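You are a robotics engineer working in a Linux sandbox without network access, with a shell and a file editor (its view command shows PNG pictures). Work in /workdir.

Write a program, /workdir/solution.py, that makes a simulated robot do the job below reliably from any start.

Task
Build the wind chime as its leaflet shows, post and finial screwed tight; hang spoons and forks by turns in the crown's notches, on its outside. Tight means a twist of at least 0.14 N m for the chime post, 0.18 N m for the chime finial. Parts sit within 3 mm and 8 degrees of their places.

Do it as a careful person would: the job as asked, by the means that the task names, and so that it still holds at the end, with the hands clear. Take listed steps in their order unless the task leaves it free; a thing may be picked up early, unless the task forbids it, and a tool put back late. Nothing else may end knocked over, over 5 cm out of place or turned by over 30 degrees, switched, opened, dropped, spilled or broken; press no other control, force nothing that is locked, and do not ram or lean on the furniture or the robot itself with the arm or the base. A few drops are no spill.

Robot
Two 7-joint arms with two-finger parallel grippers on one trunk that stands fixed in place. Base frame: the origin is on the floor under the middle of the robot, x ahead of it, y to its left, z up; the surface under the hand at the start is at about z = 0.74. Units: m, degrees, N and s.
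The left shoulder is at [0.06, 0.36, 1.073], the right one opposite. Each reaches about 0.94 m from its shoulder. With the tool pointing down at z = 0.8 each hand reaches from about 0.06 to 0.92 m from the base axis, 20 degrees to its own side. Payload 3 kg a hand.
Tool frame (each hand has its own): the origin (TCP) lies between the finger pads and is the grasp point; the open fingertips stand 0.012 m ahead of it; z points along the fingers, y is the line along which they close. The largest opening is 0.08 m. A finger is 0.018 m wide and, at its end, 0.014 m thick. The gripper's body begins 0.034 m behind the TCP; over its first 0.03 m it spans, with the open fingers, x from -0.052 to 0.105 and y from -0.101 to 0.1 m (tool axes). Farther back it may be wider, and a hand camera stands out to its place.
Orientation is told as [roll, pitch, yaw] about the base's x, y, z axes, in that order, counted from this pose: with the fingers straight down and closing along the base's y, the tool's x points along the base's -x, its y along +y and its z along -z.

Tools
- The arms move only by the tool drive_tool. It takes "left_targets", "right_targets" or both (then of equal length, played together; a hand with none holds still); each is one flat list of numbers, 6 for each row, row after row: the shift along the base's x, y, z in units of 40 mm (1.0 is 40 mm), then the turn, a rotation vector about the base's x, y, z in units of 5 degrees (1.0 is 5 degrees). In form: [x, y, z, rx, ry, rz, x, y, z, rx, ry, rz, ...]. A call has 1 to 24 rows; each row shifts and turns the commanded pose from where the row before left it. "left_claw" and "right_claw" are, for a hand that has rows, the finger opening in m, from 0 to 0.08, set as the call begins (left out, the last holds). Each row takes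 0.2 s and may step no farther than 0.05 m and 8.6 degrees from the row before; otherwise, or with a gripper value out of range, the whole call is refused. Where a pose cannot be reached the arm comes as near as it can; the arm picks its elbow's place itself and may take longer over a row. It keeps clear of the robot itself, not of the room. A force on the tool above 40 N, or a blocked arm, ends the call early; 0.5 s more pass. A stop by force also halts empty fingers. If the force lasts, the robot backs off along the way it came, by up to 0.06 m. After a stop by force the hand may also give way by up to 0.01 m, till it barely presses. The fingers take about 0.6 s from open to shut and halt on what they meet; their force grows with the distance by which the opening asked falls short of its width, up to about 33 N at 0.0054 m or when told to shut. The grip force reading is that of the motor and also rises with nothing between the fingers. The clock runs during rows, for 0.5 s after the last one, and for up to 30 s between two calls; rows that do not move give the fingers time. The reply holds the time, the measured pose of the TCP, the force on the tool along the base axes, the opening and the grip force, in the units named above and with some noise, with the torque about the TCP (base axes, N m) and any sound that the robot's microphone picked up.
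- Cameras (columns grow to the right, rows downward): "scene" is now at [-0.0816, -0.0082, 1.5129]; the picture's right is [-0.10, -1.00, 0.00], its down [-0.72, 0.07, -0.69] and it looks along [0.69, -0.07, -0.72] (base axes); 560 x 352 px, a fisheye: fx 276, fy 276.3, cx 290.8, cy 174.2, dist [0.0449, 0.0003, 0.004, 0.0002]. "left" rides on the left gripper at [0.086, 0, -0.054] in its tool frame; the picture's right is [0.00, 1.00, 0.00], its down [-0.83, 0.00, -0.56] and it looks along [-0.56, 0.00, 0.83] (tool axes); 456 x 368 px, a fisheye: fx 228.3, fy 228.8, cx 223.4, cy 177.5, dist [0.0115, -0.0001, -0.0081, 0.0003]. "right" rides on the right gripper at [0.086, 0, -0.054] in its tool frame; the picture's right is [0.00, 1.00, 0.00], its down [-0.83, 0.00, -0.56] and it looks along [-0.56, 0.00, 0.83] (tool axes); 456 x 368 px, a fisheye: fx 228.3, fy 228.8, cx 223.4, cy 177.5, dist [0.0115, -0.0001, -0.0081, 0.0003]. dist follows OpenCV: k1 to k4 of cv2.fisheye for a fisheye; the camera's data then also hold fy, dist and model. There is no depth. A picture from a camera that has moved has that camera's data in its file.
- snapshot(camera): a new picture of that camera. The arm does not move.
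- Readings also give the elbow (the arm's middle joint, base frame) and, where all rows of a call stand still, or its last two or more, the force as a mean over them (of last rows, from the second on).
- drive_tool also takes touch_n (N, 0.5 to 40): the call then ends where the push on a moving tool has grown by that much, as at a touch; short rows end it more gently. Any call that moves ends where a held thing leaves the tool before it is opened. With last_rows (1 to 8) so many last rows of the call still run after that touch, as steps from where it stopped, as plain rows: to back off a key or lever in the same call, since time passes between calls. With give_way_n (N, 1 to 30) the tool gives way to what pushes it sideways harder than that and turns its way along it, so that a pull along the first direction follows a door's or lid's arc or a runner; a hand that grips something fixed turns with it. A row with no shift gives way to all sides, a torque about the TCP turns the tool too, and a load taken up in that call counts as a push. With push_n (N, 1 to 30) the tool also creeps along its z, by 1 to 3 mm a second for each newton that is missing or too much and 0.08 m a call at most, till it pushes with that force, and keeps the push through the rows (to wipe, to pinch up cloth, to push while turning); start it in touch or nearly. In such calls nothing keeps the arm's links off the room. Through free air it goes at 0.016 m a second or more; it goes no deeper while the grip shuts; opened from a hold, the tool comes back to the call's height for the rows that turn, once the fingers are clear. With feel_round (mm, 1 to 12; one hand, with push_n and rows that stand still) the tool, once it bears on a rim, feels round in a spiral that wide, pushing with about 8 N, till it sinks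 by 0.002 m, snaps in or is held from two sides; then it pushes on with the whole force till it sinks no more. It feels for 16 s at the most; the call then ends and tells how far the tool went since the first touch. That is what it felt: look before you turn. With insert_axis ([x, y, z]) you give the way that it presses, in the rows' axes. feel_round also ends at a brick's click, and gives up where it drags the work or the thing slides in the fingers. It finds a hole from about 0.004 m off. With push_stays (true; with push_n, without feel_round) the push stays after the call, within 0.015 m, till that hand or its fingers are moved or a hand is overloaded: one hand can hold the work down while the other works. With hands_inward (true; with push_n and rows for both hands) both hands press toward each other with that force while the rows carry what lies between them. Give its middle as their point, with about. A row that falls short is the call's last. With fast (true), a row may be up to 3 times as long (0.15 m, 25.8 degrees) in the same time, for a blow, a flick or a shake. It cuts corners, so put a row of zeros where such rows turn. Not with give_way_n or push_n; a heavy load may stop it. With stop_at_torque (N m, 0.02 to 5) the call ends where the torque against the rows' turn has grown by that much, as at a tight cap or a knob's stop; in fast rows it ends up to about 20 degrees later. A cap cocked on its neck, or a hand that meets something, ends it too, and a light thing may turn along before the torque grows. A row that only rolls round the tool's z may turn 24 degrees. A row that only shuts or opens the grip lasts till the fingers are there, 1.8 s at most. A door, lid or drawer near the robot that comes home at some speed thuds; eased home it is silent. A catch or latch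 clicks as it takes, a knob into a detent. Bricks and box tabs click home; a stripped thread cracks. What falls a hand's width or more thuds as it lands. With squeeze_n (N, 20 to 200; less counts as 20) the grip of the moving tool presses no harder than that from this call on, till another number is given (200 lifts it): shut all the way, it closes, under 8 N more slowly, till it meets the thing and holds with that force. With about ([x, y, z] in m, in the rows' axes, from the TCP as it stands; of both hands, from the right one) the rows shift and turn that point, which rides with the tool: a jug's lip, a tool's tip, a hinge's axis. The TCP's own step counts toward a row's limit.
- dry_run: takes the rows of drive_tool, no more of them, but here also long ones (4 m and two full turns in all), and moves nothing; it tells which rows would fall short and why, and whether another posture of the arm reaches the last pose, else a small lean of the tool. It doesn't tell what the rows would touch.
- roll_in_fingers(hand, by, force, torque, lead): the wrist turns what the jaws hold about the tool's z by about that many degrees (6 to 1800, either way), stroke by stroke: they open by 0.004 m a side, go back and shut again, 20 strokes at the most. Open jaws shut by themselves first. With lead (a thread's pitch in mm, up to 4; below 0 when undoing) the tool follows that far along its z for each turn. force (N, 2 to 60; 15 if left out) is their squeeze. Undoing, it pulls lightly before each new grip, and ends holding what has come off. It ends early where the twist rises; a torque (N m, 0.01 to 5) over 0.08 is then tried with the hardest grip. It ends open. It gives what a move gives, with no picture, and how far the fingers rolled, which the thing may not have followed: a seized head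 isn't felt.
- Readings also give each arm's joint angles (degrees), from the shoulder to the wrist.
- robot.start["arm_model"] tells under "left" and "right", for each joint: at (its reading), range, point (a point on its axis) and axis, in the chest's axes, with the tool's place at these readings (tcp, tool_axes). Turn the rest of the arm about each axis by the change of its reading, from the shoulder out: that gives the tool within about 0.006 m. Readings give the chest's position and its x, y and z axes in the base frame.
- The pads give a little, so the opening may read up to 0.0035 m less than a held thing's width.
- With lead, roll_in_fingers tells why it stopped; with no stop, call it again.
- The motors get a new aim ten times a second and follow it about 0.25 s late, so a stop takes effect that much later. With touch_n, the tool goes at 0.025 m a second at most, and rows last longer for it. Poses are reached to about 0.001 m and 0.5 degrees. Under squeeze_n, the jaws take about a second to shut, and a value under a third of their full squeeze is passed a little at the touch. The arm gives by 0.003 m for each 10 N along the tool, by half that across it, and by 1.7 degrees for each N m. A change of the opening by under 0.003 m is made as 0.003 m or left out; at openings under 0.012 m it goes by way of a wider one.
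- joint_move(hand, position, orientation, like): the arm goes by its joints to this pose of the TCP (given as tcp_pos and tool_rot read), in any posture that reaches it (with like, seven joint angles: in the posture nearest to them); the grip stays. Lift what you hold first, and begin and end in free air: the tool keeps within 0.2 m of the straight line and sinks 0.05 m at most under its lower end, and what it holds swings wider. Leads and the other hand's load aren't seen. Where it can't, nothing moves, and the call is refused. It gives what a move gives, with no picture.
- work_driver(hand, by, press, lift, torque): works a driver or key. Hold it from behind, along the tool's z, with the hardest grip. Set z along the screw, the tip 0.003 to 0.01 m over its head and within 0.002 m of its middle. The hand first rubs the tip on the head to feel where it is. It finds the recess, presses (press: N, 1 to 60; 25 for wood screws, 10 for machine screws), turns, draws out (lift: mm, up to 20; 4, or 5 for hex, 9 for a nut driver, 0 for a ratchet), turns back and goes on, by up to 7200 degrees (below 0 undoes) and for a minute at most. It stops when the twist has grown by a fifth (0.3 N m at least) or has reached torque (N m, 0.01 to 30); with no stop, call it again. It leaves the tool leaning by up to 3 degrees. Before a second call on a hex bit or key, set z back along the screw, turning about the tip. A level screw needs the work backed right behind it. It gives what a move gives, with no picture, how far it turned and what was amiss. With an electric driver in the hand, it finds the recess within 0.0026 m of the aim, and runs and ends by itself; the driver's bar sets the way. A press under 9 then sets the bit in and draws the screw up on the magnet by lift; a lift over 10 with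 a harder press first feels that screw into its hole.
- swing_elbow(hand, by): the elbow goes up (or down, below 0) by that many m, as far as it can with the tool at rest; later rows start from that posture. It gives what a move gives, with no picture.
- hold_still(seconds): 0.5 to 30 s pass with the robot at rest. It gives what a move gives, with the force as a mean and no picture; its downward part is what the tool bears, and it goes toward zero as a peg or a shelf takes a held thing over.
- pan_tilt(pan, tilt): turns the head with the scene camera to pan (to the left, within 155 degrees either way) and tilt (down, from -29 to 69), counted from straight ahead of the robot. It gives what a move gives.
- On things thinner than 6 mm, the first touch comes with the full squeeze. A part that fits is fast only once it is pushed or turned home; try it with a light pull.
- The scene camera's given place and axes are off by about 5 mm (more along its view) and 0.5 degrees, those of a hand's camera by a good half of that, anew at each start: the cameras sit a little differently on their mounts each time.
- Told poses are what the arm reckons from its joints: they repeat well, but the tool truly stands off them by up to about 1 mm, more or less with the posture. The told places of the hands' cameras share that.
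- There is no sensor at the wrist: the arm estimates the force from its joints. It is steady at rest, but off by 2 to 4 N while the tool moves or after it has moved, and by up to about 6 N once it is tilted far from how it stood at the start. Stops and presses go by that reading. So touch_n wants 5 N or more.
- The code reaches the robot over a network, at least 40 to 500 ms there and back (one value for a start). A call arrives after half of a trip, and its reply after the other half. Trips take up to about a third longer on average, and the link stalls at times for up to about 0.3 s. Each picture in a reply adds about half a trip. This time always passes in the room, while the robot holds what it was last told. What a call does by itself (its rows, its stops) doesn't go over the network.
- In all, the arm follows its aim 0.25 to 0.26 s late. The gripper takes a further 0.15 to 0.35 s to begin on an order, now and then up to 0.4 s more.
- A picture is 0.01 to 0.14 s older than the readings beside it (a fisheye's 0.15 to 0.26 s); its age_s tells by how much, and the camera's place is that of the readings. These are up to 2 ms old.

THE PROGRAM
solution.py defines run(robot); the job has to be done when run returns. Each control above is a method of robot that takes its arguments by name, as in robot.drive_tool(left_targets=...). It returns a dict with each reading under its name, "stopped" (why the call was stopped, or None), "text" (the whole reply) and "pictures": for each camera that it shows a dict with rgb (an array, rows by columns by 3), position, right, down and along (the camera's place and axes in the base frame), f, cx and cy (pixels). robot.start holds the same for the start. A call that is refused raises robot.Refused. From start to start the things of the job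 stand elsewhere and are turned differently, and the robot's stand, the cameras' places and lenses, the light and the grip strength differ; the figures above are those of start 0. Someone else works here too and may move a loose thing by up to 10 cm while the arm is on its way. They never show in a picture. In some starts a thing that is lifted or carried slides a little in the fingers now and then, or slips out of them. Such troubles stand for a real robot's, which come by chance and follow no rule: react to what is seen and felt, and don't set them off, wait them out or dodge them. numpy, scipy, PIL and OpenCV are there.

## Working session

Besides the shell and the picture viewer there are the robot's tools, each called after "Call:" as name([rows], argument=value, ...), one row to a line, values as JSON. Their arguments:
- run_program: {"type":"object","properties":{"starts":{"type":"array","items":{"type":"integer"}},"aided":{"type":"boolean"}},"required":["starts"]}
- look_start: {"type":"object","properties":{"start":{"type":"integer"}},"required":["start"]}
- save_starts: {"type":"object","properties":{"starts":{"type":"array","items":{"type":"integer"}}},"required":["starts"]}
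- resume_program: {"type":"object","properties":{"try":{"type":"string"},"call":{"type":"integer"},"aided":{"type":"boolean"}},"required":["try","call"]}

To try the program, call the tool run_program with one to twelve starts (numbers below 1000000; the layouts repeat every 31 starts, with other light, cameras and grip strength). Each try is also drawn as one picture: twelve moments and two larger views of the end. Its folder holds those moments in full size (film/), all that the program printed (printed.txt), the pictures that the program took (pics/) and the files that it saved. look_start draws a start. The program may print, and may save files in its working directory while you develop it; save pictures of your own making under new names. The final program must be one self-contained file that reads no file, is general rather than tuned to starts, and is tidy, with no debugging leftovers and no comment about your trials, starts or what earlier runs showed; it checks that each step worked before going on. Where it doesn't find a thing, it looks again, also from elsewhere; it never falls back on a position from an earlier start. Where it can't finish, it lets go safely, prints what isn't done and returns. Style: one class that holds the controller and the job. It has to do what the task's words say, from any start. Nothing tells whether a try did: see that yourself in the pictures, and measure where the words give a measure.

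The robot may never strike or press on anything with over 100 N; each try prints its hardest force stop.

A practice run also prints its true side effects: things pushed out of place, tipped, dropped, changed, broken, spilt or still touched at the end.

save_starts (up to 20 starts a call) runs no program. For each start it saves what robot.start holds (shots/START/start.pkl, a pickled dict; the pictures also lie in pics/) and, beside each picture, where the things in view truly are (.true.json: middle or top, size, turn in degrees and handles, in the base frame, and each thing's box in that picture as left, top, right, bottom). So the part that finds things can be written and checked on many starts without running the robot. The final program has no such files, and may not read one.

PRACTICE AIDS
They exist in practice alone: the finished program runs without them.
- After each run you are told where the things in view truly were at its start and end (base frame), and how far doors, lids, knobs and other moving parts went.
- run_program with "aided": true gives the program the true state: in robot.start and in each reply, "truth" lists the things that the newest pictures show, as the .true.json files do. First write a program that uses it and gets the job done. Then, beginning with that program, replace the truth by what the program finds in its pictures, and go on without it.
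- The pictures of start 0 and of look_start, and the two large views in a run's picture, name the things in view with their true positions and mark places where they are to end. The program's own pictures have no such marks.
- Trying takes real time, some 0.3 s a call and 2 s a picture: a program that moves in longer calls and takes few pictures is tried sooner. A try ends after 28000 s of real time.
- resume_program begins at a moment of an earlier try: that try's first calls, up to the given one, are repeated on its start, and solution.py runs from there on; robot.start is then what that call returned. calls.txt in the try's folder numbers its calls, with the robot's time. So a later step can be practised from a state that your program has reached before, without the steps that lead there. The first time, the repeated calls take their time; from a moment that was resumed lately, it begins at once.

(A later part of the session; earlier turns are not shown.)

```bash
cd /workdir && ls runs/036_start50/film runs/036_start56/film | tr '\n' ' '; for s in 45 47 48 53; do grep '^  crown' runs/036_start$s/log.txt | awk '{gsub(/[\[\]]/,"");printf "%s ", $4}'; echo; done; cat src/a_head.py src/c_shapes.py
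```

```text
runs/036_start50/film: 00_0s.png 01_56s.png 02_109s.png 03_158s.png 04_305s.png 05_473s.png 06_721s.png 07_947s.png 08_1170s.png 09_1369s.png 10_1725s.png 11_2018s.png  runs/036_start56/film: 00_0s.png 01_53s.png 02_92s.png 03_151s.png 04_242s.png 05_342s.png 06_618s.png 07_803s.png 08_990s.png 09_1233s.png 10_1453s.png 11_1773s.png 0.9165 0.9164 0.9159 0.9159 0.916 0.9164 0.9165 0.9167 0.9165 0.9168 0.9173 0.9171 0.917 0.9169 0.915 0.9147 
0.9171 0.9172 0.9168 0.9174 0.9181 0.9179 0.9172 0.9171 0.9178 0.918 0.9175 0.9173 0.9174 0.9175 0.918 0.918 
0.9162 0.9166 0.9161 0.9168 0.9159 0.9169 0.916 0.9164 0.917 0.9171 0.9165 0.9166 0.9161 0.9167 0.9149 0.9155 0.9149 0.916 0.9162 0.9163 0.9152 0.916 0.9155 0.9165 0.9164 0.917 
0.9169 0.9165 0.9167 0.917 0.9171 0.9169 0.9169 0.9161 0.9168 0.917 0.9166 0.9173 0.9178 0.9177 0.9169 0.9174 
"""Builds the wind chime of the leaflet and hangs its spoons and forks."""
import contextlib
import itertools

import cv2
import numpy as np
from scipy import linalg, ndimage, spatial
from scipy.spatial.transform import Rotation

MM = 0.001
TABLE = 0.74
GRID = 0.004
UP = np.array([0.0, 0.0, 1.0])
FINGERS_DOWN = np.diag([-1.0, 1.0, -1.0])


# ---------------------------------------------------------------- geometry

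def unit(v):
    return v / (np.linalg.norm(v, axis=-1, keepdims=True) + 1e-12)


def turn(axis, degrees):
    return cv2.Rodrigues(np.asarray(axis, float) * np.radians(degrees))[0]


def rotation_vector(matrix):
    return Rotation.from_matrix(matrix).as_rotvec(degrees=True)


def heading(degrees):
    return np.array([np.cos(np.radians(degrees)), np.sin(np.radians(degrees)), 0.0])


def bearing(v):
    return np.degrees(np.arctan2(v[1], v[0]))


def wrap(degrees, period=360):
    return (degrees + period / 2) % period - period / 2


def at_height(point, z):
    return np.array([point[0], point[1], z])


def apart(a, b):
    return float(np.hypot(a[0] - b[0], a[1] - b[1]))


def stance(yaw=0.0, lean=0.0):
    """Tool axes with the camera looking toward `yaw` and the fingers leaning that way."""
    return turn(UP, yaw) @ turn([0, 1, 0], -lean) @ FINGERS_DOWN


# ---------------------------------------------------------------- the parts, in mm

def lathe(*profile, bore=False):
    """A turned body from its radii and heights, bottom to top."""
    top = profile[-1][1]
    end = [(4, top), (4, top - 1)] if bore else [(0, top)]
    return np.array([(0, profile[0][1]), *profile, *end], float) * MM


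def slab(corners, origin, first, second, thickness):
    """The edges of a flat polygon of some thickness: two ends and two face normals each."""
    first, second = np.array(first, float), np.array(second, float)
    face = np.cross(first, second)
    points = origin + np.array(corners, float) @ [first, second]
    sides = unit(np.cross(np.roll(points, -1, 0) - points, face))
    half, wires = face * thickness / 2, []
    for i, (a, b) in enumerate(zip(points, np.roll(points, -1, 0))):
        wires += [((a + s * half) * MM, (b + s * half) * MM, s * face, sides[i]) for s in (-1, 1)]
        if thickness > 5:
            wires.append(((a - half) * MM, (a + half) * MM, sides[i - 1], sides[i]))
    return np.array(wires)


def block(middle, size):
    x, y = size[0] / 2, size[1] / 2
    return slab([(-x, -y), (x, -y), (x, y), (-x, y)], np.array(middle), (1, 0, 0), (0, 1, 0), size[2])


def mirrored(half):
    return list(half) + [(-y, z) for y, z in reversed(half)]


def crown_rim():
    """Eight notched sides; the x axis goes through a notch."""
    side = mirrored([(29, 0.5), (29, 13.7), (8.5, 13.7), (6, 8.2)])
    wires = np.vstack([slab(side, 70 * heading(a), heading(a + 90), UP, 2.5) for a in range(0, 360, 45)])
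    return wires[np.abs(wires[:, 0, 2] - wires[:, 1, 2]) < 0.01]


def cutlery(lower):
    """A hanging spoon or fork from the top of its handle down; its hook points along x."""
    handle = [(2.4, -84), (2.8, -58), (4.2, -40), (6.5, -22), (7.4, -14), (7, -4), (4.5, 0)]
    wires = slab(mirrored(lower + handle), np.zeros(3), (0, 1, 0), UP, 2.3)
    wires[:, :2, 0] += np.interp(wires[:, :2, 2], [-0.084, -0.058], [0.008, 0])
    return wires


def rack():
    parts = [block((0, 0, 5), (150, 258, 10))]
    for x in (-40, 40):
        parts.append(slab(mirrored([(119, 120), (119, 132.5)]), np.array([x, 0, 0]), (0, 1, 0), UP, 2.5))
        parts += [block((x, y, 73), (16, 10, 126)) for y in (-124, 124)]
    return np.vstack(parts)


BALL = [(8, 0), (10.2, 2.5), (11.3, 5), (12, 10), (11.3, 15), (10.2, 17.3), (8, 19.6)]
SHAPES = {
    "foot": dict(profile=lathe((68, 0), (68, 5.5), (65, 8.5), (12, 22), (4, 22), (4, 34)), colour="iron",
                 rings=[(8, (10, 62, 1), (74, 86, -1))]),
    "post": dict(profile=lathe((12.2, 0), (12.2, 28.5), (7.7, 35), (7.7, 50), (3.7, 50), (3.7, 233)), colour="brass",
                 rings=[(z, (0, 3.5, 1), (16, 24, -1)) for z in (20, 45, 90, 140, 190)], half=(0.1165, 0.004)),
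    "disc": dict(profile=lathe((41.6, 0), (41.6, 3), (11.8, 3), (11.8, 15.8), bore=True), colour="copper",
                 rings=[(5, (0, 38, 1), (47, 58, -1))]),
    "tube": dict(profile=lathe((7.8, 0), (7.8, 70), bore=True), colour="copper",
                 rings=[(z, (0, 5, 1), (16, 24, -1)) for z in (12, 35, 60)], half=(0.035, 0.008)),
    "bead": dict(profile=lathe(*BALL, bore=True), colour="teal", rings=[(10, (0, 9, 1), (18, 26, -0.7))]),
    "crown": dict(profile=lathe((11.8, 0), (11.8, 18), bore=True), wires=crown_rim(), colour="copper",
                  rings=[(9, (67, 77, 1), (0, 10, 0.4), (84, 95, -1), (30, 58, -0.4))]),
    "dome": dict(profile=lathe((29.5, 0), (29.5, 1.2), (26.5, 7.5), (19.6, 12.8), (9.8, 15.5), (9.8, 26), bore=True),
                 colour="silver", rings=[(12, (0, 24, 1), (36, 46, -1))]),
    "finial": dict(profile=lathe((8.6, 0), (8.6, 3), (13, 4.6), (13, 14.6), (5, 17.5), (7.3, 24.5), (1.2, 33)),
                   colour="brass", rings=[(10, (0, 11, 1), (24, 32, -1))]),
    "peg": dict(profile=lathe((3.5, 0), (3.5, 16))),
    "board": dict(wires=block((0, 0, 4), (300, 250, 8)), colour="wood", half=(0.15, 0.125)),
    "rack": dict(wires=rack(), colour="wood", half=(0.075, 0.129)),
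    "spoon": dict(wires=cutlery([(4, -136), (10, -129), (13.5, -114), (10.5, -99), (3, -92)])),
    "fork": dict(wires=cutlery([(9.5, -136), (10.5, -116), (9.5, -100), (3, -91)])),
}

# Height of the grasp point over a thing's base, and the thing's width there.
GRIPS = {"foot": (37.5, 8), "post": (210, 7.8), "disc": (20.5, 24), "tube": (63, 16), "bead": (13.5, 23.5),
         "crown": (20, 23), "dome": (29, 20), "finial": (11, 26), "spoon": (-6, 14), "fork": (-6, 14)}
# Tilts at which a part may come to rest after a fall.
TILTS = {"disc": [22], "dome": [25], "crown": [9], "bead": [60, 90], "finial": [38, 90, 118]}
# What goes on the post, with the height of its base over the foot's.
STACK = {"disc": 72, "tube": 88, "bead 1": 158, "crown": 178, "bead 2": 196, "dome": 216, "finial": 242}
SEATS = {"post": 22, **STACK}
STUD_TOP, POST_TOP = 0.034, 0.255
# How far the post's ledge lies under its tip, and the finial's knurl over its base.
LEDGE, KNURL = 0.0115, 0.01
# Places round a guess, a step apart, the nearest first.
LATTICE = sorted((a * heading(0) + b * heading(60) for a in range(-3, 4) for b in range(-3, 4) if abs(a + b) < 4),
                 key=lambda place: (round(place @ place), -place[0]))
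# The tops of the handles in the rack's axes.
SLOTS = {f"{kind} {k + 1}": MM * np.array([x, y - 54 * k, 158])
         for kind, x, y in (("spoon", -44.5, 94.5), ("fork", 35.5, 67.5)) for k in range(4)}
```

```bash
cd /workdir && cat src/b_see.py
```

```text
# ---------------------------------------------------------------- pictures

def make_view(picture, tcp, tool, width, mount, cloth=None):
    view = {key: picture[key] for key in ("f", "fy", "cx", "cy", "dist")}
    view["rgb"] = cv2.GaussianBlur(picture["rgb"].astype(np.float32), (0, 0), 0.6)
    view.update(tcp=tcp, tool=tool, width=width, colours={})
    view["cloth"] = cloth_colour(view).astype(np.float32) if cloth is None else cloth
    return mount_view(view, mount)


def mount_view(view, mount):
    view["eye"] = view["tcp"] + view["tool"] @ mount[0]
    view["axes"] = mount[1] @ view["tool"].T
    return view


def project(view, points):
    x, y, z = np.moveaxis((points - view["eye"]) @ view["axes"].T, -1, 0)
    r = np.hypot(x, y) + 1e-12
    t = np.arctan2(r, z)
    k, s = view["dist"], np.minimum(t, 1.3) ** 2
    scale = t * (1 + s * (k[0] + s * (k[1] + s * (k[2] + s * k[3])))) / r
    return np.stack([view["cx"] + view["f"] * x * scale, view["cy"] + view["fy"] * y * scale], -1)


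def sample(image, pixels):
    """Interpolates a picture at an array of pixels with two leading axes."""
    pixels = pixels.astype(np.float32)
    return cv2.remap(image, pixels[..., 0], pixels[..., 1], cv2.INTER_LINEAR,
                     borderMode=cv2.BORDER_REPLICATE)


def in_sight(view, points):
    """Tells which points are in the picture and not behind the camera's own hand."""
    u, v = np.moveaxis(project(view, points), -1, 0)
    rows, columns = view["rgb"].shape[:2]
    seen = (u > 4) & (u < columns - 5) & (v > 4) & (v < rows - 5)
    seen &= np.hypot(u - view["cx"], v - view["cy"]) < view["f"]
    eye = (view["eye"] - view["tcp"]) @ view["tool"]
    ray = (points - view["eye"]) @ view["tool"]
    for x in (0.0105, 0.0, -0.0105):
        share = (x - eye[0]) / np.minimum(ray[..., 0], -1e-6)
        y = np.abs(eye[1] + share * ray[..., 1]) - view["width"] / 2
        z = eye[2] + share * ray[..., 2]
        rise = np.clip(-0.007 - z, 0, 1)
        finger = (z < 0.0135) & (y > -0.001 + 0.6 * rise) & (y < 0.016 + np.clip(0.005 - z, 0, 0.018))
        seen &= ~((share < 1) & (finger | (z < -0.027)))
    return seen


# ---------------------------------------------------------------- outlines

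def lathe_outline(profile, eye, step):
    """Points and tangents of the creases and contours that `eye` sees of a turned body."""
    r, z = profile.T
    along = unit(np.diff(profile, axis=0))
    normal = np.stack([along[:, 1], -along[:, 0]], 1)
    reach, side = np.hypot(eye[0], eye[1]) + 1e-9, np.arctan2(eye[1], eye[0])
    offset = normal[:, 1] * (eye[2] - z[:-1]) - normal[:, 0] * r[:-1]
    points, tangents = [], []
    for i in range(1, len(r) - 1):
        angle = np.linspace(-np.pi, np.pi, max(10, int(2 * np.pi * r[i] / step)), endpoint=False)
        front = normal[i - 1:i + 1, :1] * reach * np.cos(angle) + offset[i - 1:i + 1, None] > 0
        sharp = along[i - 1] @ along[i] < 0.75
        angle = side + angle[front.any(0) if sharp else front[0] != front[1]]
        cos, sin = np.cos(angle), np.sin(angle)
        points.append(np.stack([r[i] * cos, r[i] * sin, np.full_like(cos, z[i])], 1))
        tangents.append(np.stack([-sin, cos, 0 * cos], 1))
    for i in np.flatnonzero(np.abs(offset) < normal[:, 0] * reach * np.sign(normal[:, 0])):
        count = int(np.linalg.norm(profile[i + 1] - profile[i]) / step + 0.5)
        rz = profile[i] + np.outer((np.arange(count) + 0.5) / max(count, 1), profile[i + 1] - profile[i])
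        for sign in (-1, 1) if along[i, 1] > 0 else ():
            angle = side + sign * np.arccos(-offset[i] / (normal[i, 0] * reach))
            spread = np.array([[np.cos(angle), np.sin(angle), 0], [0, 0, 1]])
            points.append(rz @ spread)
            tangents.append(np.tile(along[i] @ spread, (count, 1)))
    points, tangents = np.vstack(points), np.vstack(tangents)
    clear = ~behind_lathe(profile, points, eye)
    return points[clear], tangents[clear]


def behind_lathe(profile, points, eye):
    top = np.argmax(profile[:, 1])
    r, z = profile[1:top + 1].T
    z = np.maximum.accumulate(z) + np.arange(top) * 1e-7
    steps = np.geomspace(0.001, 0.15, 28)[:, None, None]
    path = points + steps * unit(eye - points)
    radius = np.interp(path[..., 2], z, r, left=0, right=0)
    return (np.hypot(path[..., 0], path[..., 1]) < radius - 0.0004).any(0)


def hidden_by(thing, points, eye):
    """Tells which points lie behind a turned body, or in line with its rim."""
    shape = thing["shape"]
    points, eye = ((place - thing["place"]) @ thing["axes"] for place in (points, eye))
    rim = along_wires(shape.get("wires", np.zeros((0, 4, 3))), 0.008)[0] * (1, 1, 0) + 0.007 * UP - eye
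    in_line = unit(points - eye) @ unit(rim).T > np.cos(0.008 / np.linalg.norm(rim, axis=1))
    return behind_lathe(shape["profile"], points, eye) | in_line.any(1)


def along_wires(wires, step):
    """Evenly spaced points and their tangents on straight edges."""
    span = wires[:, 1] - wires[:, 0]
    count = np.maximum(np.linalg.norm(span, axis=1) // step, 1).astype(int)
    index = np.repeat(np.arange(len(wires)), count)
    share = (np.arange(len(index)) - (np.cumsum(count) - count)[index] + 0.5) / count[index]
    return wires[index, 0] + share[:, None] * span[index], unit(span)[index]


def outline(view, thing):
    """The edges of a thing that a view should show: points, pixels and unit normals."""
    shape, place, axes = thing["shape"], thing["place"], thing["axes"]
    eye = (view["eye"] - place) @ axes
    step = max(2.5 * np.linalg.norm(eye) / view["f"], 0.0008)
    wires = shape.get("wires", np.zeros((0, 4, 3)))
    front = (wires[:, 2:] * (eye - wires[:, :1])).sum(-1) > 0
    points, tangents = along_wires(wires[front[:, 0] != front[:, 1]], step)
    if "profile" in shape:
        clear = ~behind_lathe(shape["profile"], points, eye)
        more = lathe_outline(shape["profile"], eye, step)
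        points, tangents = np.vstack([points[clear], more[0]]), np.vstack([tangents[clear], more[1]])
    points, tangents = place + points @ axes.T, tangents @ axes.T
    seen = in_sight(view, points)
    for other in thing.get("behind", []) + view.get("behind", []):
        seen &= ~hidden_by(other, points, view["eye"])
    points, tangents = points[seen], tangents[seen]
    pixels = project(view, points)
    return points, pixels, unit(project(view, points + 1e-4 * tangents) - pixels) @ [[0, 1], [-1, 0]]


def edge_strength(view, pixels, normals, offsets):
    """Colour contrast across each edge point, at the given offsets along its normal."""
    across = pixels[:, None] + offsets[:, None] * normals[:, None]
    half, aside = 0.6 * normals[:, None], normals[:, None] @ [[0, 0.8], [-0.8, 0]]
    a, b = (sample(view["rgb"], across + s * half + aside) + sample(view["rgb"], across + s * half - aside)
            for s in (-1, 1))
    return np.linalg.norm(a - b, axis=-1) / np.sqrt(np.linalg.norm(a + b, axis=-1) + 60)


def edge_pull(view, thing, reach):
    """For each edge point: its place, pixels per metre across it, offset to the edge, weight."""
    points, pixels, normals = outline(view, thing)
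    if len(points) < 3:
        return np.zeros((0, 3)), np.zeros((0, 3)), np.zeros(0), np.zeros(0)
    offsets = np.arange(-np.ceil(reach * 2) - 2, np.ceil(reach * 2) + 3) / 2
    strength = edge_strength(view, pixels, normals, offsets)
    left, middle, right = strength[:, :-2], strength[:, 1:-1], strength[:, 2:]
    peak = (middle >= left) & (middle > right)
    where = offsets[1:-1] + 0.25 * (right - left) / np.maximum(2 * middle - left - right, 1e-6)
    merit = peak * middle / (middle + 0.8) * np.clip(1 - (where / (reach + 0.5)) ** 2, 0, 1) ** 2
    best = np.arange(len(points)), merit.argmax(1)
    gain = np.stack([((project(view, points + 1e-4 * e) - pixels) * normals).sum(1) for e in np.eye(3)], 1)
    return points, gain * 1e4, np.where(merit[best] > 0, where[best], 0), merit[best]


def slack_of(shift, rise, tilt=0.0, spin=0.0):
    """How far a thing may be off, in mm and degrees, as columns of shifts and turns along the base axes."""
    return np.diag([shift * MM, shift * MM, rise * MM, *np.radians([tilt, tilt, spin])])


def fit(views, things, reaches, mount=None):
    """Moves the things within their slack, and the camera's mount if given, till their outlines lie on the edges."""
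    slack = linalg.block_diag(*[thing["slack"] for thing in things], slack_of(4, 4, 0.5, 0.5) * bool(mount))
    moved = np.zeros(len(slack))
    for reach in reaches:
        matrix, target = np.eye(len(slack)), -moved
        for k, thing in enumerate(things):
            merits = []
            for view in views:
                points, gain, offset, merit = edge_pull(view, thing, reach)
                rows = np.zeros((len(points), len(slack)))
                rows[:, 6 * k:6 * k + 6] = np.c_[gain, np.cross(points - thing["place"], gain)]
                rows[:, -6:] = -np.c_[gain @ view["tool"], np.cross(points - view["eye"], gain) @ view["tool"]]
                rows = rows @ slack
                weight = merit * 150 / (len(points) + 50)
                matrix += rows.T @ (rows * weight[:, None])
                target = target + rows.T @ (weight * offset)
                merits.append(merit)
            merits = np.concatenate(merits)
            thing["support"] = float(merits.sum() / max(len(merits), 15))
        change = np.linalg.solve(matrix, target)
        moved += change
        change = (slack @ change).reshape(-1, 2, 3)
        for thing, (shift, spin) in zip(things, change):
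            thing["place"] = thing["place"] + shift
            thing["axes"] = cv2.Rodrigues(spin)[0] @ thing["axes"]
        if mount:
            mount[:] = mount[0] + change[-1, 0], mount[1] @ cv2.Rodrigues(change[-1, 1])[0].T
            for view in views:
                mount_view(view, mount)


# ---------------------------------------------------------------- searching

def colour_map(view, colour):
    """How much each pixel looks like one of the job's materials, from 0 to 1."""
    if colour not in view["colours"]:
        red, green, blue = np.moveaxis(np.log(view["rgb"] + 4) - view["cloth"], -1, 0)
        u, v = red - green, blue - green
        margins = {
            "cloth": [0.11 - np.abs(u), 0.13 - np.abs(v), green + 0.9],
            "wood": [u - 0.14, 0.46 - u, -0.11 - v, v + 0.45, green],
            "teal": [-0.2 - u],
            "copper": [u + 0.33 * v - 0.33],
            "brass": [-0.2 - v - 0.8 * u, -0.25 - v],
            "silver": [u + v - 0.08, 0.36 - u, u + 0.1, green + 0.3],
            "iron": [u + v - 0.08, 0.36 - u, u, 0.05 - green],
        }[colour]
        view["colours"][colour] = np.clip(0.5 + np.min(margins, axis=0) / 0.08, 0, 1).astype(np.float32)
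    return view["colours"][colour]


def cloth_colour(view):
    """The logarithm of the green table top's colour, to judge the other colours by."""
    logs = np.log(view["rgb"] + 4).reshape(-1, 3)
    u, v = logs[:, 0] - logs[:, 1], logs[:, 2] - logs[:, 1]
    green = (np.abs(u + 0.02) < 0.18) & (np.abs(v + 0.2) < 0.2) & (u + v < -0.11) & (logs[:, 1] > 3.6)
    return np.median(logs[green], axis=0) if green.sum() > 500 else np.log([95, 95, 78])


def ground_grid(low, high, step):
    x, y = (np.arange(a, b + step / 2, step) for a, b in zip(low, high))
    return np.stack(np.meshgrid(x, y, [0.0], indexing="ij"), -1)[:, :, 0]


def colour_plan(views, colour, points):
    """Sums over the views how much a grid of points has the colour, and how often it is seen."""
    seen = [in_sight(view, points).astype(np.float32) for view in views]
    shown = [sample(colour_map(view, colour), project(view, points)) for view in views]
    return np.sum(np.multiply(seen, shown), axis=0), np.sum(seen, axis=0)


def peaks(score, size, count):
    found = np.argwhere((score == ndimage.maximum_filter(score, size)) & (score > 0.12))
    return sorted(map(tuple, found), key=lambda index: -score[index])[:count]


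def round_candidates(views, shape, low, high, count):
    """Places between two corners where the colours lie as a round part's would."""
    step, border = 0.003, 0.1
    grid = ground_grid(np.subtract(low, border), np.add(high, border), step)
    radius = np.hypot(*np.mgrid[-32:33, -32:33]) * step / MM
    score = 0
    for z, *rings in shape["rings"]:
        total, seen = colour_plan(views, shape["colour"], grid + (TABLE + 0.004 + z * MM) * UP)
        for inner, outer, weight in rings:
            kernel = ((radius >= inner) & (radius <= outer)).astype(np.float32)
            kernel /= kernel.sum()
            score = score + weight * cv2.filter2D(total, -1, kernel) / (cv2.filter2D(seen, -1, kernel) + 0.3)
    score = score * ((grid[..., :2] >= low) & (grid[..., :2] <= high)).all(-1) / len(shape["rings"])
    return [(grid[index], score[index]) for index in peaks(score, 9, count)]


def oblong_candidates(views, shape, low, high, count):
    """Places and headings at which an oblong of the shape's size and colour lies."""
    step, border = 0.004, 0.22
    grid = ground_grid(np.subtract(low, border), np.add(high, border), step) + (TABLE + 0.009) * UP
    total, seen = colour_plan(views, shape["colour"], grid)
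    if shape["colour"] == "wood":
        total = (total - colour_plan(views, "cloth", grid)[0]) / 2
    offsets = np.moveaxis(np.mgrid[-55:56, -55:56], 0, -1) * step
    yaws, scores = np.arange(-90, 90, 3.0), []
    for yaw in yaws:
        beyond = (np.abs(offsets @ turn(UP, yaw)[:2, :2]) - shape["half"]).max(-1)
        inner, outer = (np.abs(beyond + middle) < 0.01 for middle in (0.01, -0.01))
        scores.append(cv2.filter2D(total / (seen + 0.3), -1, inner / inner.sum() - outer / outer.sum()))
    score = np.max(scores, axis=0) * ((grid[..., :2] >= low) & (grid[..., :2] <= high)).all(-1)
    best = np.argmax(scores, axis=0)
    return [(at_height(grid[index], TABLE), yaws[best[index]], score[index]) for index in peaks(score, 13, count)]


# ---------------------------------------------------------------- silhouettes

CELL, CELLS = 0.0007, 96


def colour_window(view, colour, middle):
    """A square facing the camera round a point: the eye, the axes, where it has the colour, where it is seen."""
    along = unit(middle - view["eye"])
    across = unit(np.cross(view["axes"][1], along))
    axes = np.array([across, np.cross(along, across), along])
    cells = middle + (np.stack(np.meshgrid(*[np.arange(CELLS)] * 2), -1) - CELLS / 2) * CELL @ axes[:2]
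    mask = sample(colour_map(view, colour), project(view, cells)) > 0.5
    mask = ndimage.binary_opening(ndimage.binary_fill_holes(ndimage.binary_closing(mask, iterations=3)), iterations=2)
    return view["eye"], axes * [[1], [1], [CELL / np.linalg.norm(middle - view["eye"])]], mask, in_sight(view, cells)


def rings_of(thing):
    angle = np.linspace(0, 2 * np.pi, 16, endpoint=False)
    r, z = thing["shape"]["profile"][1:, :, None].transpose(1, 0, 2)
    r = r - CELL / 2
    return thing["place"] + np.stack([r * np.cos(angle), r * np.sin(angle), z + 0 * angle], -1) @ thing["axes"].T


def overlap(windows, thing):
    """The share of a turned body's silhouettes and the windows' coloured patches that they have in common."""
    rings, common, total = rings_of(thing), 0, 200
    for eye, axes, mask, seen in windows:
        local = (rings - eye) @ axes.T
        cells = ((local[..., :2] / local[..., 2:] + CELLS / 2) * 16).astype(np.int32)
        shadow = np.zeros((CELLS, CELLS), np.uint8)
        for pair in zip(cells, cells[1:]):
            cv2.fillConvexPoly(shadow, cv2.convexHull(np.vstack(pair)), 1, shift=4)
        common += np.count_nonzero(shadow & mask & seen)
        total += np.count_nonzero((shadow | mask) & seen)
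    return common / total


def rested(thing, pose, floor):
    """The finial on a floor, from the place of its knurl's middle and its axis's bearing and tilt."""
    axes = turn(UP, pose[2]) @ turn([0, 1, 0], pose[3])
    thing = dict(thing, place=at_height(pose, 0) - KNURL * axes[:, 2], axes=axes, pose=np.array(pose))
    return dict(thing, place=thing["place"] + (floor - rings_of(thing)[:4, :, 2].min()) * UP)


def finial_pose(views, thing, floor, anew):
    """Fits the finial, whose glints mislead an outline, by its silhouette; `anew` tries all ways it may rest."""
    middle = thing["place"] + KNURL * thing["axes"][:, 2]
    windows = [colour_window(view, "brass", middle) for view in views]
    ways = [(0, 0), *itertools.product(range(0, 360, 30), TILTS["finial"])] if anew else [thing["pose"][2:]]
    things = [rested(thing, (*middle[:2], *way), floor) for way in ways]
    for step, count in ((3, 6), (1.5, 3), (0.7, 2), (0.3, 1)):
        for thing in things:
            best, before = overlap(windows, thing), -1
            steps = step * np.diag([MM, MM, 4, 0])[:3 if thing["pose"][3] else 2]
            while best > before + 0.002:
                before = best
                for change in np.vstack([steps, -steps]):
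                    trial = rested(thing, thing["pose"] + change, floor)
                    merit = overlap(windows, trial)
                    if merit > best:
                        best = merit
                        thing.update(trial)
            thing["support"] = best ** 2
        things.sort(key=lambda other: -other["support"])
        things = [other for k, other in enumerate(things) if k < count or not other["pose"][3]]
    return things[0]
```

```bash
cd /workdir && cat src/d_room.py; cat dev/r.py; cat dev/ed.py
```

```text
# ---------------------------------------------------------------- things and the room round them

def new_thing(kind, place, yaw=0.0):
    return dict(kind=kind, shape=SHAPES[kind], place=np.array(place, float), axes=turn(UP, yaw), support=0.0)


def refit(views, thing, shift, rise, tilt=0.0, spin=0.0, reaches=(4, 3, 2, 2, 1.5, 1.5)):
    """A copy of the thing fitted to the views, given how far off it may be (mm and degrees)."""
    thing = dict(thing, slack=slack_of(shift, rise, tilt, spin))
    fit(views, [thing], reaches)
    return thing


def best_fit(views, trials, last=(3, 2, 2)):
    """Fits several guesses at a thing, the better ones more closely, and gives the best."""
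    for reaches, count in (((4, 3), 10), (last, 1)):
        for trial in trials:
            fit(views, [trial], reaches)
        trials = sorted(trials, key=lambda other: other["doubt"] - other["support"])[:count]
    return trials[0]


def relocate(views, thing, step, rise, tilt=0.0, spin=0.0, count=19, lifts=(0,), spins=(0,)):
    """Like refit, but from places some mm apart round about, since an outline may catch on the wrong edges."""
    return best_fit(views, [dict(thing, place=thing["place"] + MM * (step * way + lift * UP),
                                 axes=turn(UP, degrees) @ thing["axes"], slack=slack_of(step, rise, tilt, spin),
                                 doubt=0.02 * np.linalg.norm(way) + 0.002 * abs(degrees))
                            for way in LATTICE[:count] for lift in lifts for degrees in spins])


def resting_pose(views, thing, floor):
    """A copy of a small or flat part fitted to close views, of all the ways in which it may rest on a floor."""
    if thing["kind"] == "finial":
        return dict(finial_pose(views, thing, floor, True), views=views, floor=floor)
    upright = tipped(thing, 0, 0, floor)
    others = [tipped(thing, *way, floor) for way in itertools.product(range(0, 360, 30), TILTS[thing["kind"]])]
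    trials = [dict(guess, place=guess["place"] + MM * (3 * way + 1.5 * UP), slack=slack_of(3, 1.5, *looseness(guess)), doubt=0)
              for guess in others for way in LATTICE[:7]]
    return max(relocate(views, upright, 2, 1.5, *looseness(upright), lifts=(0, 2.5)), best_fit(views, trials),
               key=lambda other: other["support"] + 0.03 * stands(other))


def tint(view, thing):
    """How much of a turned body's place in a view has its colour."""
    points = surface(thing)
    points = points[~hidden_by(dict(thing, shape=dict(profile=thing["shape"]["profile"])), points, view["eye"])]
    inward = np.cross(np.cross(points - thing["place"], thing["axes"][:, 2]), thing["axes"][:, 2])
    total, seen = colour_plan([view], thing["shape"]["colour"], (points + 0.002 * unit(inward))[None])
    return total.sum() / (seen.sum() + 1)


def held_pose(view, thing):
    """A copy of a thing between the fingers fitted to their camera's view; it may have slid down and pivoted."""
    tcp, closing, trials = view["tcp"], view["tool"][:, 1], []
    ahead, play = np.cross(closing, UP), 0 if thing["kind"] == "finial" else 2
    for slide, pivot in itertools.product(range(-2, 11, 2), np.unique(play * np.arange(-9, 10))):
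        swing = turn(closing, pivot)
        place = tcp + swing @ (thing["place"] - tcp) - slide * MM * UP
        shifts = [np.r_[MM * way, 0, 0, 0] for way in (1.5 * UP, 0.2 * closing, 0.2 * ahead)]
        turns = [np.radians(np.r_[np.cross(axis, place - tcp), axis])
                 for axis in (play * closing, 0.6 * ahead, looseness(thing)[1] * UP)]
        trials.append(dict(thing, place=place, axes=swing @ thing["axes"], slack=np.transpose(shifts + turns),
                           doubt=0.004 * abs(slide) + 0.004 * abs(pivot)))
    return best_fit([view], trials, (3, 2, 1.5, 1.5))


def carried(held, tcp, tool):
    """A thing that is known in the tool frame, in the base frame."""
    return dict(held, place=tcp + tool @ held["place"], axes=tool @ held["axes"])


def point_of(thing, height):
    return thing["place"] + height * thing["axes"][:, 2]


def grasp_point(thing):
    return point_of(thing, GRIPS[thing["kind"]][0] * MM)


def opening_for(thing):
    return GRIPS[thing["kind"]][1] * MM + 0.016


def stands(thing):
    return thing["axes"][2, 2] > 0.975


def radius_of(thing):
    return np.linalg.norm((surface(thing) - thing["place"]) @ thing["axes"][:, :2], axis=1).max()


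def middle_of(thing):
    return point_of(thing, thing["shape"]["profile"][:, 1].max() / 2)


def tipped(thing, toward, degrees, floor):
    """An upright part tipped toward a heading about its middle, and resting on a floor."""
    other = dict(thing, axes=turn(heading(toward + 90), degrees) @ turn(UP, bearing(thing["axes"][:, 0])))
    other["place"] = other["place"] + middle_of(thing) - middle_of(other)
    return dict(other, place=other["place"] + (floor - surface(other)[:, 2].min()) * UP)


def surface(thing):
    """Points all over a thing."""
    shape = thing["shape"]
    if "surface" not in shape:
        points = [along_wires(shape["wires"], 0.008)[0]] if "wires" in shape else []
        profile = shape.get("profile", [])
        for a, b in zip(profile[1:], profile[2:]):
            for r, z in np.linspace(a, b, int(np.linalg.norm(b - a) / 0.006) + 1, endpoint=False):
                angle = np.linspace(0, 2 * np.pi, int(r / MM) + 4, endpoint=False)
                points.append(np.stack([r * np.cos(angle), r * np.sin(angle), np.full_like(angle, z)], 1))
        shape["surface"] = np.vstack(points)
    return thing["place"] + shape["surface"] @ thing["axes"].T


def hand_boxes(width):
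    """The spans along the tool's axes of boxes round one half of a hand and its wrist."""
    w = width / 2 / MM
    return MM * np.array([
        [(-9, 9), (w, w + 14), (5, 12)], [(-9, 9), (w, w + 24), (-5, 5)],
        [(-11, 11), (w, w + 30), (-12, -5)], [(-11, 11), (w, w + 36), (-34, -12)],
        [(-24, 24), (0, 101), (-50, -34)], [(-32, 32), (0, 101), (-110, -50)],
        [(-52, -24), (0, 18), (-85, -41)], [(24, 96), (0, 20), (-85, -47)], [(96, 115), (0, 20), (-90, -60)],
        [(-55, 55), (0, 55), (-200, -110)], [(-90, 90), (0, 90), (-330, -200)]])


def forearm(shoulder, tcp, tool):
    """The wrist's middle and the forearm's direction, with the elbow over the arm."""
    span = tcp - 0.207 * tool[:, 2] - shoulder
    span -= 0.088 * unit(span - (span @ tool[:, 2]) * tool[:, 2])
    length = np.linalg.norm(span)
    slope = 12 + np.degrees(np.arccos(min((length ** 2 + 0.393 ** 2 - 0.327 ** 2) / (2 * 0.393 * length), 1)))
    return shoulder + span, turn(heading(bearing(span) + 90), slope) @ span / length


def forearm_balls(shoulder, tcp, tool):
    """The middles of balls that fill the forearm, which bulges to one side of the wrist."""
    wrist, along = forearm(shoulder, tcp, tool)
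    back_and_aside = [(0, 0), (0, 40), (0, 75), (60, 65), (120, 50), (180, 30), (240, 0)]
    return wrist - MM * np.dot(back_and_aside, [along, unit(np.cross(along, tool[:, 2]))])


def gap(boxes, tcp, tool, points):
    """The distance from a hand's boxes to the nearest point."""
    local = (points - tcp) @ tool
    local[:, 1] = np.abs(local[:, 1])
    local = local[((local > boxes[..., 0].min(0) - 0.03) & (local < boxes[..., 1].max(0) + 0.03)).all(1)]
    beyond = np.maximum(np.maximum(boxes[..., 0] - local[:, None], local[:, None] - boxes[..., 1]), 0)
    return float(np.sqrt((beyond ** 2).sum(-1).min(initial=0.03 ** 2)))


def corners(boxes, tcp, tool):
    local = np.array([boxes[:, [0, 1, 2], [x, 1, z]] * (1, y, 1) for x in (0, 1) for y in (-1, 1) for z in (0, 1)])
    return tcp + local.reshape(-1, 3) @ tool.T


def in_rack(rack, name):
    """A spoon or fork as it hangs on its rail."""
    return dict(new_thing(name.split()[0], rack["place"] + rack["axes"] @ SLOTS[name]), axes=rack["axes"])


def inside(plate, points):
    """How far points lie within the outline of the board or the rack."""
    local = (points - plate["place"]) @ plate["axes"]
    return (plate["shape"]["half"] - np.abs(local[..., :2])).min(-1)


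def looseness(thing):
    """How many degrees a loose thing's tilt and heading may be off from what was last seen."""
    if not stands(thing):
        return 4, 4
    return {"disc": (4, 0), "dome": (2, 0), "crown": (1, 6), "board": (0, 3), "rack": (0, 3),
            "post": (0.5, 0), "spoon": (2, 2), "fork": (2, 2)}.get(thing["kind"], (0, 0))


def upright_guesses(kind, place):
    return [new_thing(kind, place, yaw) for yaw in range(0, 45 if kind == "crown" else 1, 9)]
from v import *
def views(run):
    L=sum((pickle.load(open(f,'rb')) for f in sorted(glob.glob(f'/workdir/runs/{run}/views*.pkl'))),[])
    for r in L:
        for t in list(r['things'].values())+list(r['held'].values()): t['shape']=SHAPES[t['kind']]
    return L
def mk(r,mount=None):
    v=make_view(r['pic'],r['tcp'],r['tool'],r['width'],mount or r['mount'],r['cloth']); v['raw']=r['pic']['rgb']; return v
def tru(r,n): return [t for t in r['truth'] or [] if n in t['name']]
def raw(r,k=1): return cv2.resize(np.ascontiguousarray(r['pic']['rgb'][::-1,::-1,::-1]),None,fx=k,fy=k)
import re,glob
def _p(path): return glob.glob('/workdir/src/'+path.replace('.py','')+'*.py')[0]
def sub(path, old, new):
    path=_p(path); s=open(path).read(); assert s.count(old)==1,(path,s.count(old),old[:70]); open(path,'w').write(s.replace(old,new))
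def method(path, name, new):
    """replace a whole method (or function) by name"""
    path=_p(path); s=open(path).read()
    m=re.search(r'^( *)def %s\(' % name, s, re.M); ind=m.group(1)
    e=re.compile(r'^(?: {0,%d})\S' % len(ind), re.M).search(s, s.index('\n', m.start())+1)
    end=e.start() if e else len(s)
    tail=s[m.start():end]; blanks=tail[len(tail.rstrip('\n')):]
    open(path,'w').write(s[:m.start()]+(new.strip('\n')+blanks if new.strip() else '')+s[end:])
```

```bash
cd /workdir && for s in 50 56; do n=$(grep -n 'Trouble: the spoon 4 slipped' runs/036_start$s/log.txt | cut -d: -f1); sed -n "$((n-14)),$((n+26))p" runs/036_start$s/log.txt | grep -v 'stops so far\|joints allow\|hardest press' | sed -e 's/drive //' -e 's/, / /g' -e 's/^ *//' | cut -c1-130; echo; done; cat dev/v.py | head -60
```

```text
view 222
close spoon 4 [ 0.768  -0.4023  0.8984] [0.005 0.002 1.   ] 0.5
.938 r t1832 [0.7682 -0.4022 0.892] [0.1 0.2 -7.1] F [1.6 0.7 0.9] Tz -0.04 w 0.0304 0.0 q -6 40 3 87 -2 53 5
.939 r t1834 [0.7682 -0.4025 0.8919] [-0.3 0.1 -7.1] F [1.6 0.7 0.8] Tz 0.01 w 0.0139 29.5 q -6 40 3 87 -3 53 5
.940 r t1836 [0.7683 -0.4023 0.9078] [-0.3 0.1 -7.1] F [1.2 0.4 -0.8] Tz -0.36 w 0.0139 29.4 q -6 38 3 87 -3 55 5
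.941 r t1837 [0.7506 -0.3996 0.9077] [-0.3 0.1 -7.1] F [1.6 0.4 0.6] Tz -0.1 w 0.0139 29.0 q -6 35 3 92 -3 52 5
.942 r t1839 [0.75 -0.3999 0.9477] [-0.3 0.1 -7.1] F [-0.3 0.2 1.6] Tz -0.07 w 0.0139 28.4 q -6 32 3 91 -2 57 5
#942 sight_notch spoon 4
#942 facing .
.943 r t1846 [0.7501 -0.4 1.0907] [0.2 0.1 -7.1] F [-0.2 0.9 0.9] Tz -0.12 w 0.0139 28.7 q -6 26 3 80 -1 75 4
.944 r t1851 [0.7695 -0.2418 1.0333] [-0.1 -0.2 86.9] F [-0.9 -0.5 1.4] Tz -0.01 w 0.0139 29.4 q -4 34 19 77 -11 71 -72
.945 r t1854 [0.7794 -0.1596 1.003] [0.0 0.1 135.3] F [0.6 -1.9 1.2] Tz 0.06 w 0.0 20.0 q -1 44 26 68 -19 72 -111
>> 945 heard: thud thud
>> 945 stopped in row 13 (right hand): the held thing left the tool; the commanded pose is now the measured one
Trouble: the spoon 4 slipped out of the fingers
#945 recover
#945 back_off left
#945 back_off right
#945 park left
#945 park right
.946 r t1855 [0.7792 -0.1593 1.0701] [0.0 0.1 135.2] F [1.3 0.5 1.5] Tz -0.09 w 0.0 19.5 q 0 42 26 60 -18 81 -112
.947 r t1860 [0.4992 -0.3395 1.0698] [0.2 0.0 0.1] F [2.0 0.8 -0.7] Tz 0.02 w 0.0 20.2 q -14 -19 16 139 6 60 -2
.948 joint r t1862 [0.4198 -0.4502 1.0503] [-0.1 -0.2 -0.2] F [1.6 -0.7 0.9] Tz 0.06 w 0.0 19.8 q -14 -30 0 152 0 58 -14
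#948 find_lost
#948 find_hanging spoon 4
#948 facing .
.949 r t1868 [0.6599 -0.1069 1.0499] [0.4 0.0 163.7] F [-0.4 -0.1 0.3] Tz -0.02 w 0.05 0.1 q 14 19 11 96 -4 65 -138
.950 r t1870 [0.7302 -0.007 1.0499] [0.3 -0.1 -148.8] F [-0.9 -1.8 -1.2] Tz -0.05 w 0.05 0.0 q 18 45 17 57 -13 80 -178
.951 r t1872 [0.7303 -0.0072 0.9878] [-0.2 0.1 -148.4] F [0.1 0.8 -0.3] Tz -0.13 w 0.05 0.0 q 17 45 18 65 -13 72 -178
#951 seen_hanging spoon 4 .
view 223
hung [0.     2.6611 1.7071] [-0.0126 -0.0283  0.9995] 0.29
#952 facing .
.953 r t1873 [0.7304 -0.0069 1.0475] [-0.2 0.1 -148.4] F [1.0 0.7 0.1] Tz 0.08 w 0.05 0.1 q 17 45 18 57 -13 80 -179
.954 r t1879 [0.7499 -0.3017 1.0475] [0.4 -0.1 47.0] F [1.6 1.1 -0.7] Tz -0.03 w 0.05 0.0 q 13 27 -10 84 6 69 -45
.955 r t1881 [0.7558 -0.4002 1.0483] [0.3 0.1 -7.6] F [0.9 0.5 -0.4] Tz -0.06 w 0.05 0.0 q 12 29 -20 83 10 70 -1
.956 r t1882 [0.7548 -0.4017 0.9332] [-0.2 0.3 -6.9] F [0.2 -1.8 0.7] Tz -0.01 w 0.05 0.2 q 13 36 -20 90 13 57 -4
#956 seen_hanging spoon 4 .
view 224
hung [-0.      0.677  -1.9612] [-0.0156  0.0119  0.9998] 0.17
#957 search right spoon 4

.692 r t1543 [0.6564 -0.4254 0.8913] [-0.1 0.2 -1.2] F [1.2 0.0 0.2] Tz 0.11 w 0.0304 0.1 q -6 23 0 116 0 41 -5
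.693 r t1544 [0.6553 -0.4253 0.8915] [-0.1 0.1 -1.2] F [0.7 -0.3 -0.3] Tz 0.16 w 0.0304 0.1 q -6 22 0 116 0 41 -5
.694 r t1546 [0.6566 -0.4254 0.8915] [-0.1 0.2 -1.2] F [0.3 -1.1 -0.3] Tz 0.08 w 0.0304 0.1 q -6 23 0 116 0 41 -5
.695 r t1547 [0.6555 -0.4254 0.8913] [-0.1 0.1 -1.2] F [0.5 -0.4 -0.4] Tz -0.09 w 0.0304 0.0 q -6 22 0 116 0 41 -5
.696 r t1549 [0.6555 -0.4257 0.8912] [0.2 0.1 -1.2] F [0.3 -0.6 -0.7] Tz 0.03 w 0.0139 40.9 q -6 22 0 116 0 41 -6
.697 r t1551 [0.6556 -0.4256 0.9073] [0.2 0.1 -1.2] F [1.2 0.2 -1.6] Tz -0.16 w 0.0139 41.1 q -6 21 0 116 0 43 -6
.698 r t1553 [0.6377 -0.4251 0.9074] [0.2 0.1 -1.2] F [1.3 0.1 -1.7] Tz 0.04 w 0.0139 41.2 q -6 18 0 120 0 42 -6
.699 r t1554 [0.6377 -0.4252 0.947] [0.2 0.1 -1.2] F [-0.1 0.1 -2.3] Tz -0.02 w 0.0139 41.3 q -6 14 0 119 0 47 -6
#699 sight_notch spoon 4
#699 facing .
.700 r t1559 [0.6375 -0.425 1.1676] [0.3 0.1 -1.2] F [-0.3 0.7 -1.4] Tz -0.18 w 0.0139 41.5 q -6 3 -1 100 0 77 -5
.701 r t1564 [0.6274 -0.2761 1.1675] [-0.2 0.1 75.2] F [-0.1 -0.6 -1.0] Tz -0.07 w 0.0 28.0 q 1 2 8 102 0 76 -67
>> 701 heard: thud thud
>> 701 stopped in row 20 (right hand): the held thing left the tool; the commanded pose is now the measured one
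Trouble: the spoon 4 slipped out of the fingers
#701 recover
#701 back_off left
#701 back_off right
#701 park left
#701 park right
.702 r t1565 [0.6272 -0.2766 1.2125] [-0.2 0.0 75.1] F [0.3 -0.7 -0.9] Tz -0.12 w 0.0 28.5 q 1 2 8 95 0 82 -66
.703 r t1568 [0.5002 -0.3403 1.212] [0.3 0.2 -0.1] F [1.1 0.1 -0.2] Tz 0.17 w 0.0 28.5 q -6 -22 7 120 3 81 0
.704 r t1570 [0.5001 -0.3399 1.07] [0.2 -0.1 0.0] F [1.0 -0.7 -1.1] Tz 0.03 w 0.0 28.6 q -5 -18 8 139 3 60 0
.705 joint r t1572 [0.4195 -0.4496 1.0507] [-0.2 -0.2 0.0] F [1.4 1.4 -1.3] Tz -0.06 w 0.0 28.3 q -13 -30 0 152 0 58 -14
#705 find_lost
#705 find_hanging spoon 4
#705 facing .
.706 r t1573 [0.4199 -0.4497 1.1253] [0.1 0.0 0.0] F [0.5 0.3 -0.9] Tz 0.03 w 0.05 0.1 q -13 -34 -1 143 0 71 -14
.707 r t1579 [0.5567 -0.1234 1.1251] [0.3 -0.1 166.0] F [0.6 -3.3 0.6] Tz 0.07 w 0.05 0.0 q 24 -1 1 112 0 70 -140
.708 r t1582 [0.631 0.0528 1.1251] [0.1 0.0 -103.9] F [0.5 0.3 -2.5] Tz -0.08 w 0.05 0.1 q 7 35 43 69 -24 84 -209
.709 r t1584 [0.6287 0.0554 0.9877] [0.1 0.0 -103.9] F [-0.4 -0.3 -0.7] Tz 0.05 w 0.05 0.1 q 5 39 41 84 -27 67 -206
#709 seen_hanging spoon 4 .
view 144
hung [0.     2.5892 2.1545] [0.0091 0.0114 0.9999] 0.25
#710 facing .
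.711 r t1587 [0.6286 0.0553 1.2008] [0.0 0.0 -103.9] F [-0.3 -0.9 -1.1] Tz -0.07 w 0.05 0.1 q 11 40 49 52 -29 98 -209
.712 r t1593 [0.6356 -0.257 1.208] [-0.4 -0.2 89.0] F [-1.1 -0.4 0.2] Tz 0.11 w 0.05 0.0 q -16 4 27 94 -2 82 -78
.713 r t1596 [0.6395 -0.4264 1.2116] [-0.2 -0.1 -1.3] F [0.5 0.9 -1.5] Tz -0.02 w 0.05 0.1 q -21 4 16 93 -1 83 -4
.714 r t1599 [0.6422 -0.4259 0.9342] [-0.2 -0.1 -1.2] F [0.7 -0.5 -0.2] Tz 0.06 w 0.05 0.0 q -23 17 17 119 -7 45 0
#714 seen_hanging spoon 4 .
view 145

import sys,pickle,glob
sys.path.insert(0,'/workdir/dev')
import tools as T
_src=''.join(open(f).read() for f in sorted(glob.glob('/workdir/src/*.py'))); open('/workdir/tmp/all.py','w').write(_src); exec(compile(_src,'/workdir/tmp/all.py','exec'))
np.set_printoptions(precision=4,suppress=True,linewidth=200)
CAMERA_PLACE = np.array([0.0864, 0.0, -0.0545])
CAMERA_AXES = np.array([[0, 1, 0], [-0.8272, 0, -0.5619], [-0.5619, 0, 0.8272]])
def nominal(): return [CAMERA_PLACE.copy(),CAMERA_AXES.copy()]
def oldview(p,width=0.08,mount=None,read=None,h=None):
    if read: tcp=np.array(read[h+'_tcp_pos']); R=T.rpy(*read[h+'_tool_rot']); width=read[h+'_width']
    else:
        R=Rotation.from_matrix(np.array([p['right'],p['down'],p['along']]).T@CAMERA_AXES).as_matrix(); tcp=p['position']-R@CAMERA_PLACE
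    v=make_view(p,tcp,R,width,mount or nominal()); v['raw']=p['rgb']; return v
def overlay(v,things,size=420,pad=8,dots=True,box=None):
    O=[outline(v,t) for t in things]; P=np.vstack([o[1] for o in O])
    if len(P)==0: P=project(v,things[0]['place'])[None]
    c=(P.min(0)+P.max(0))/2; half=(P.max(0)-P.min(0)).max()/2+pad
    if box: c,half=project(v,np.array(box[0],float)),box[1]
    k=size/2/half; M=np.array([[-k,0,size/2+k*c[0]],[0,-k,size/2+k*c[1]]])
    raw=v['raw'] if 'raw' in v else v['rgb'].astype(np.uint8)
    im=cv2.warpAffine(np.ascontiguousarray(raw[...,::-1]),M,(size,size),flags=cv2.INTER_CUBIC)
    if dots:
        for p in P: cv2.circle(im,tuple(np.round((M@[p[0],p[1],1])*8).astype(int)),8,(255,255,0),-1,cv2.LINE_AA,3)
    return im
def save(ims,n=4,name='a'): cv2.imwrite(f'/workdir/tmp/{name}.png',T.tile(ims,n))
def plane(v,o,ex,ey,w,h,res,grid=0.005):
    u=(np.arange(int(w/res))-int(w/res)/2+.5)*res; y=(np.arange(int(h/res))-int(h/res)/2+.5)*res
    P=np.asarray(o,float)+u[None,:,None]*np.asarray(ex,float)+y[:,None,None]*np.asarray(ey,float)
    uv=project(v,P).astype(np.float32)
    im=cv2.remap(np.ascontiguousarray(v['raw'][...,::-1]),uv[...,0],uv[...,1],cv2.INTER_CUBIC)
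    H,W=im.shape[:2]
    for i in range(-40,41):
        for j in range(-40,41):
            x=int(round(W/2-.5+i*grid/res)); y=int(round(H/2-.5+j*grid/res))
            if 0<=x<W and 0<=y<H: cv2.circle(im,(x,y),2 if i==j==0 else 1,(255,255,0) if (i and j) else (255,0,255),-1)
    return im
```

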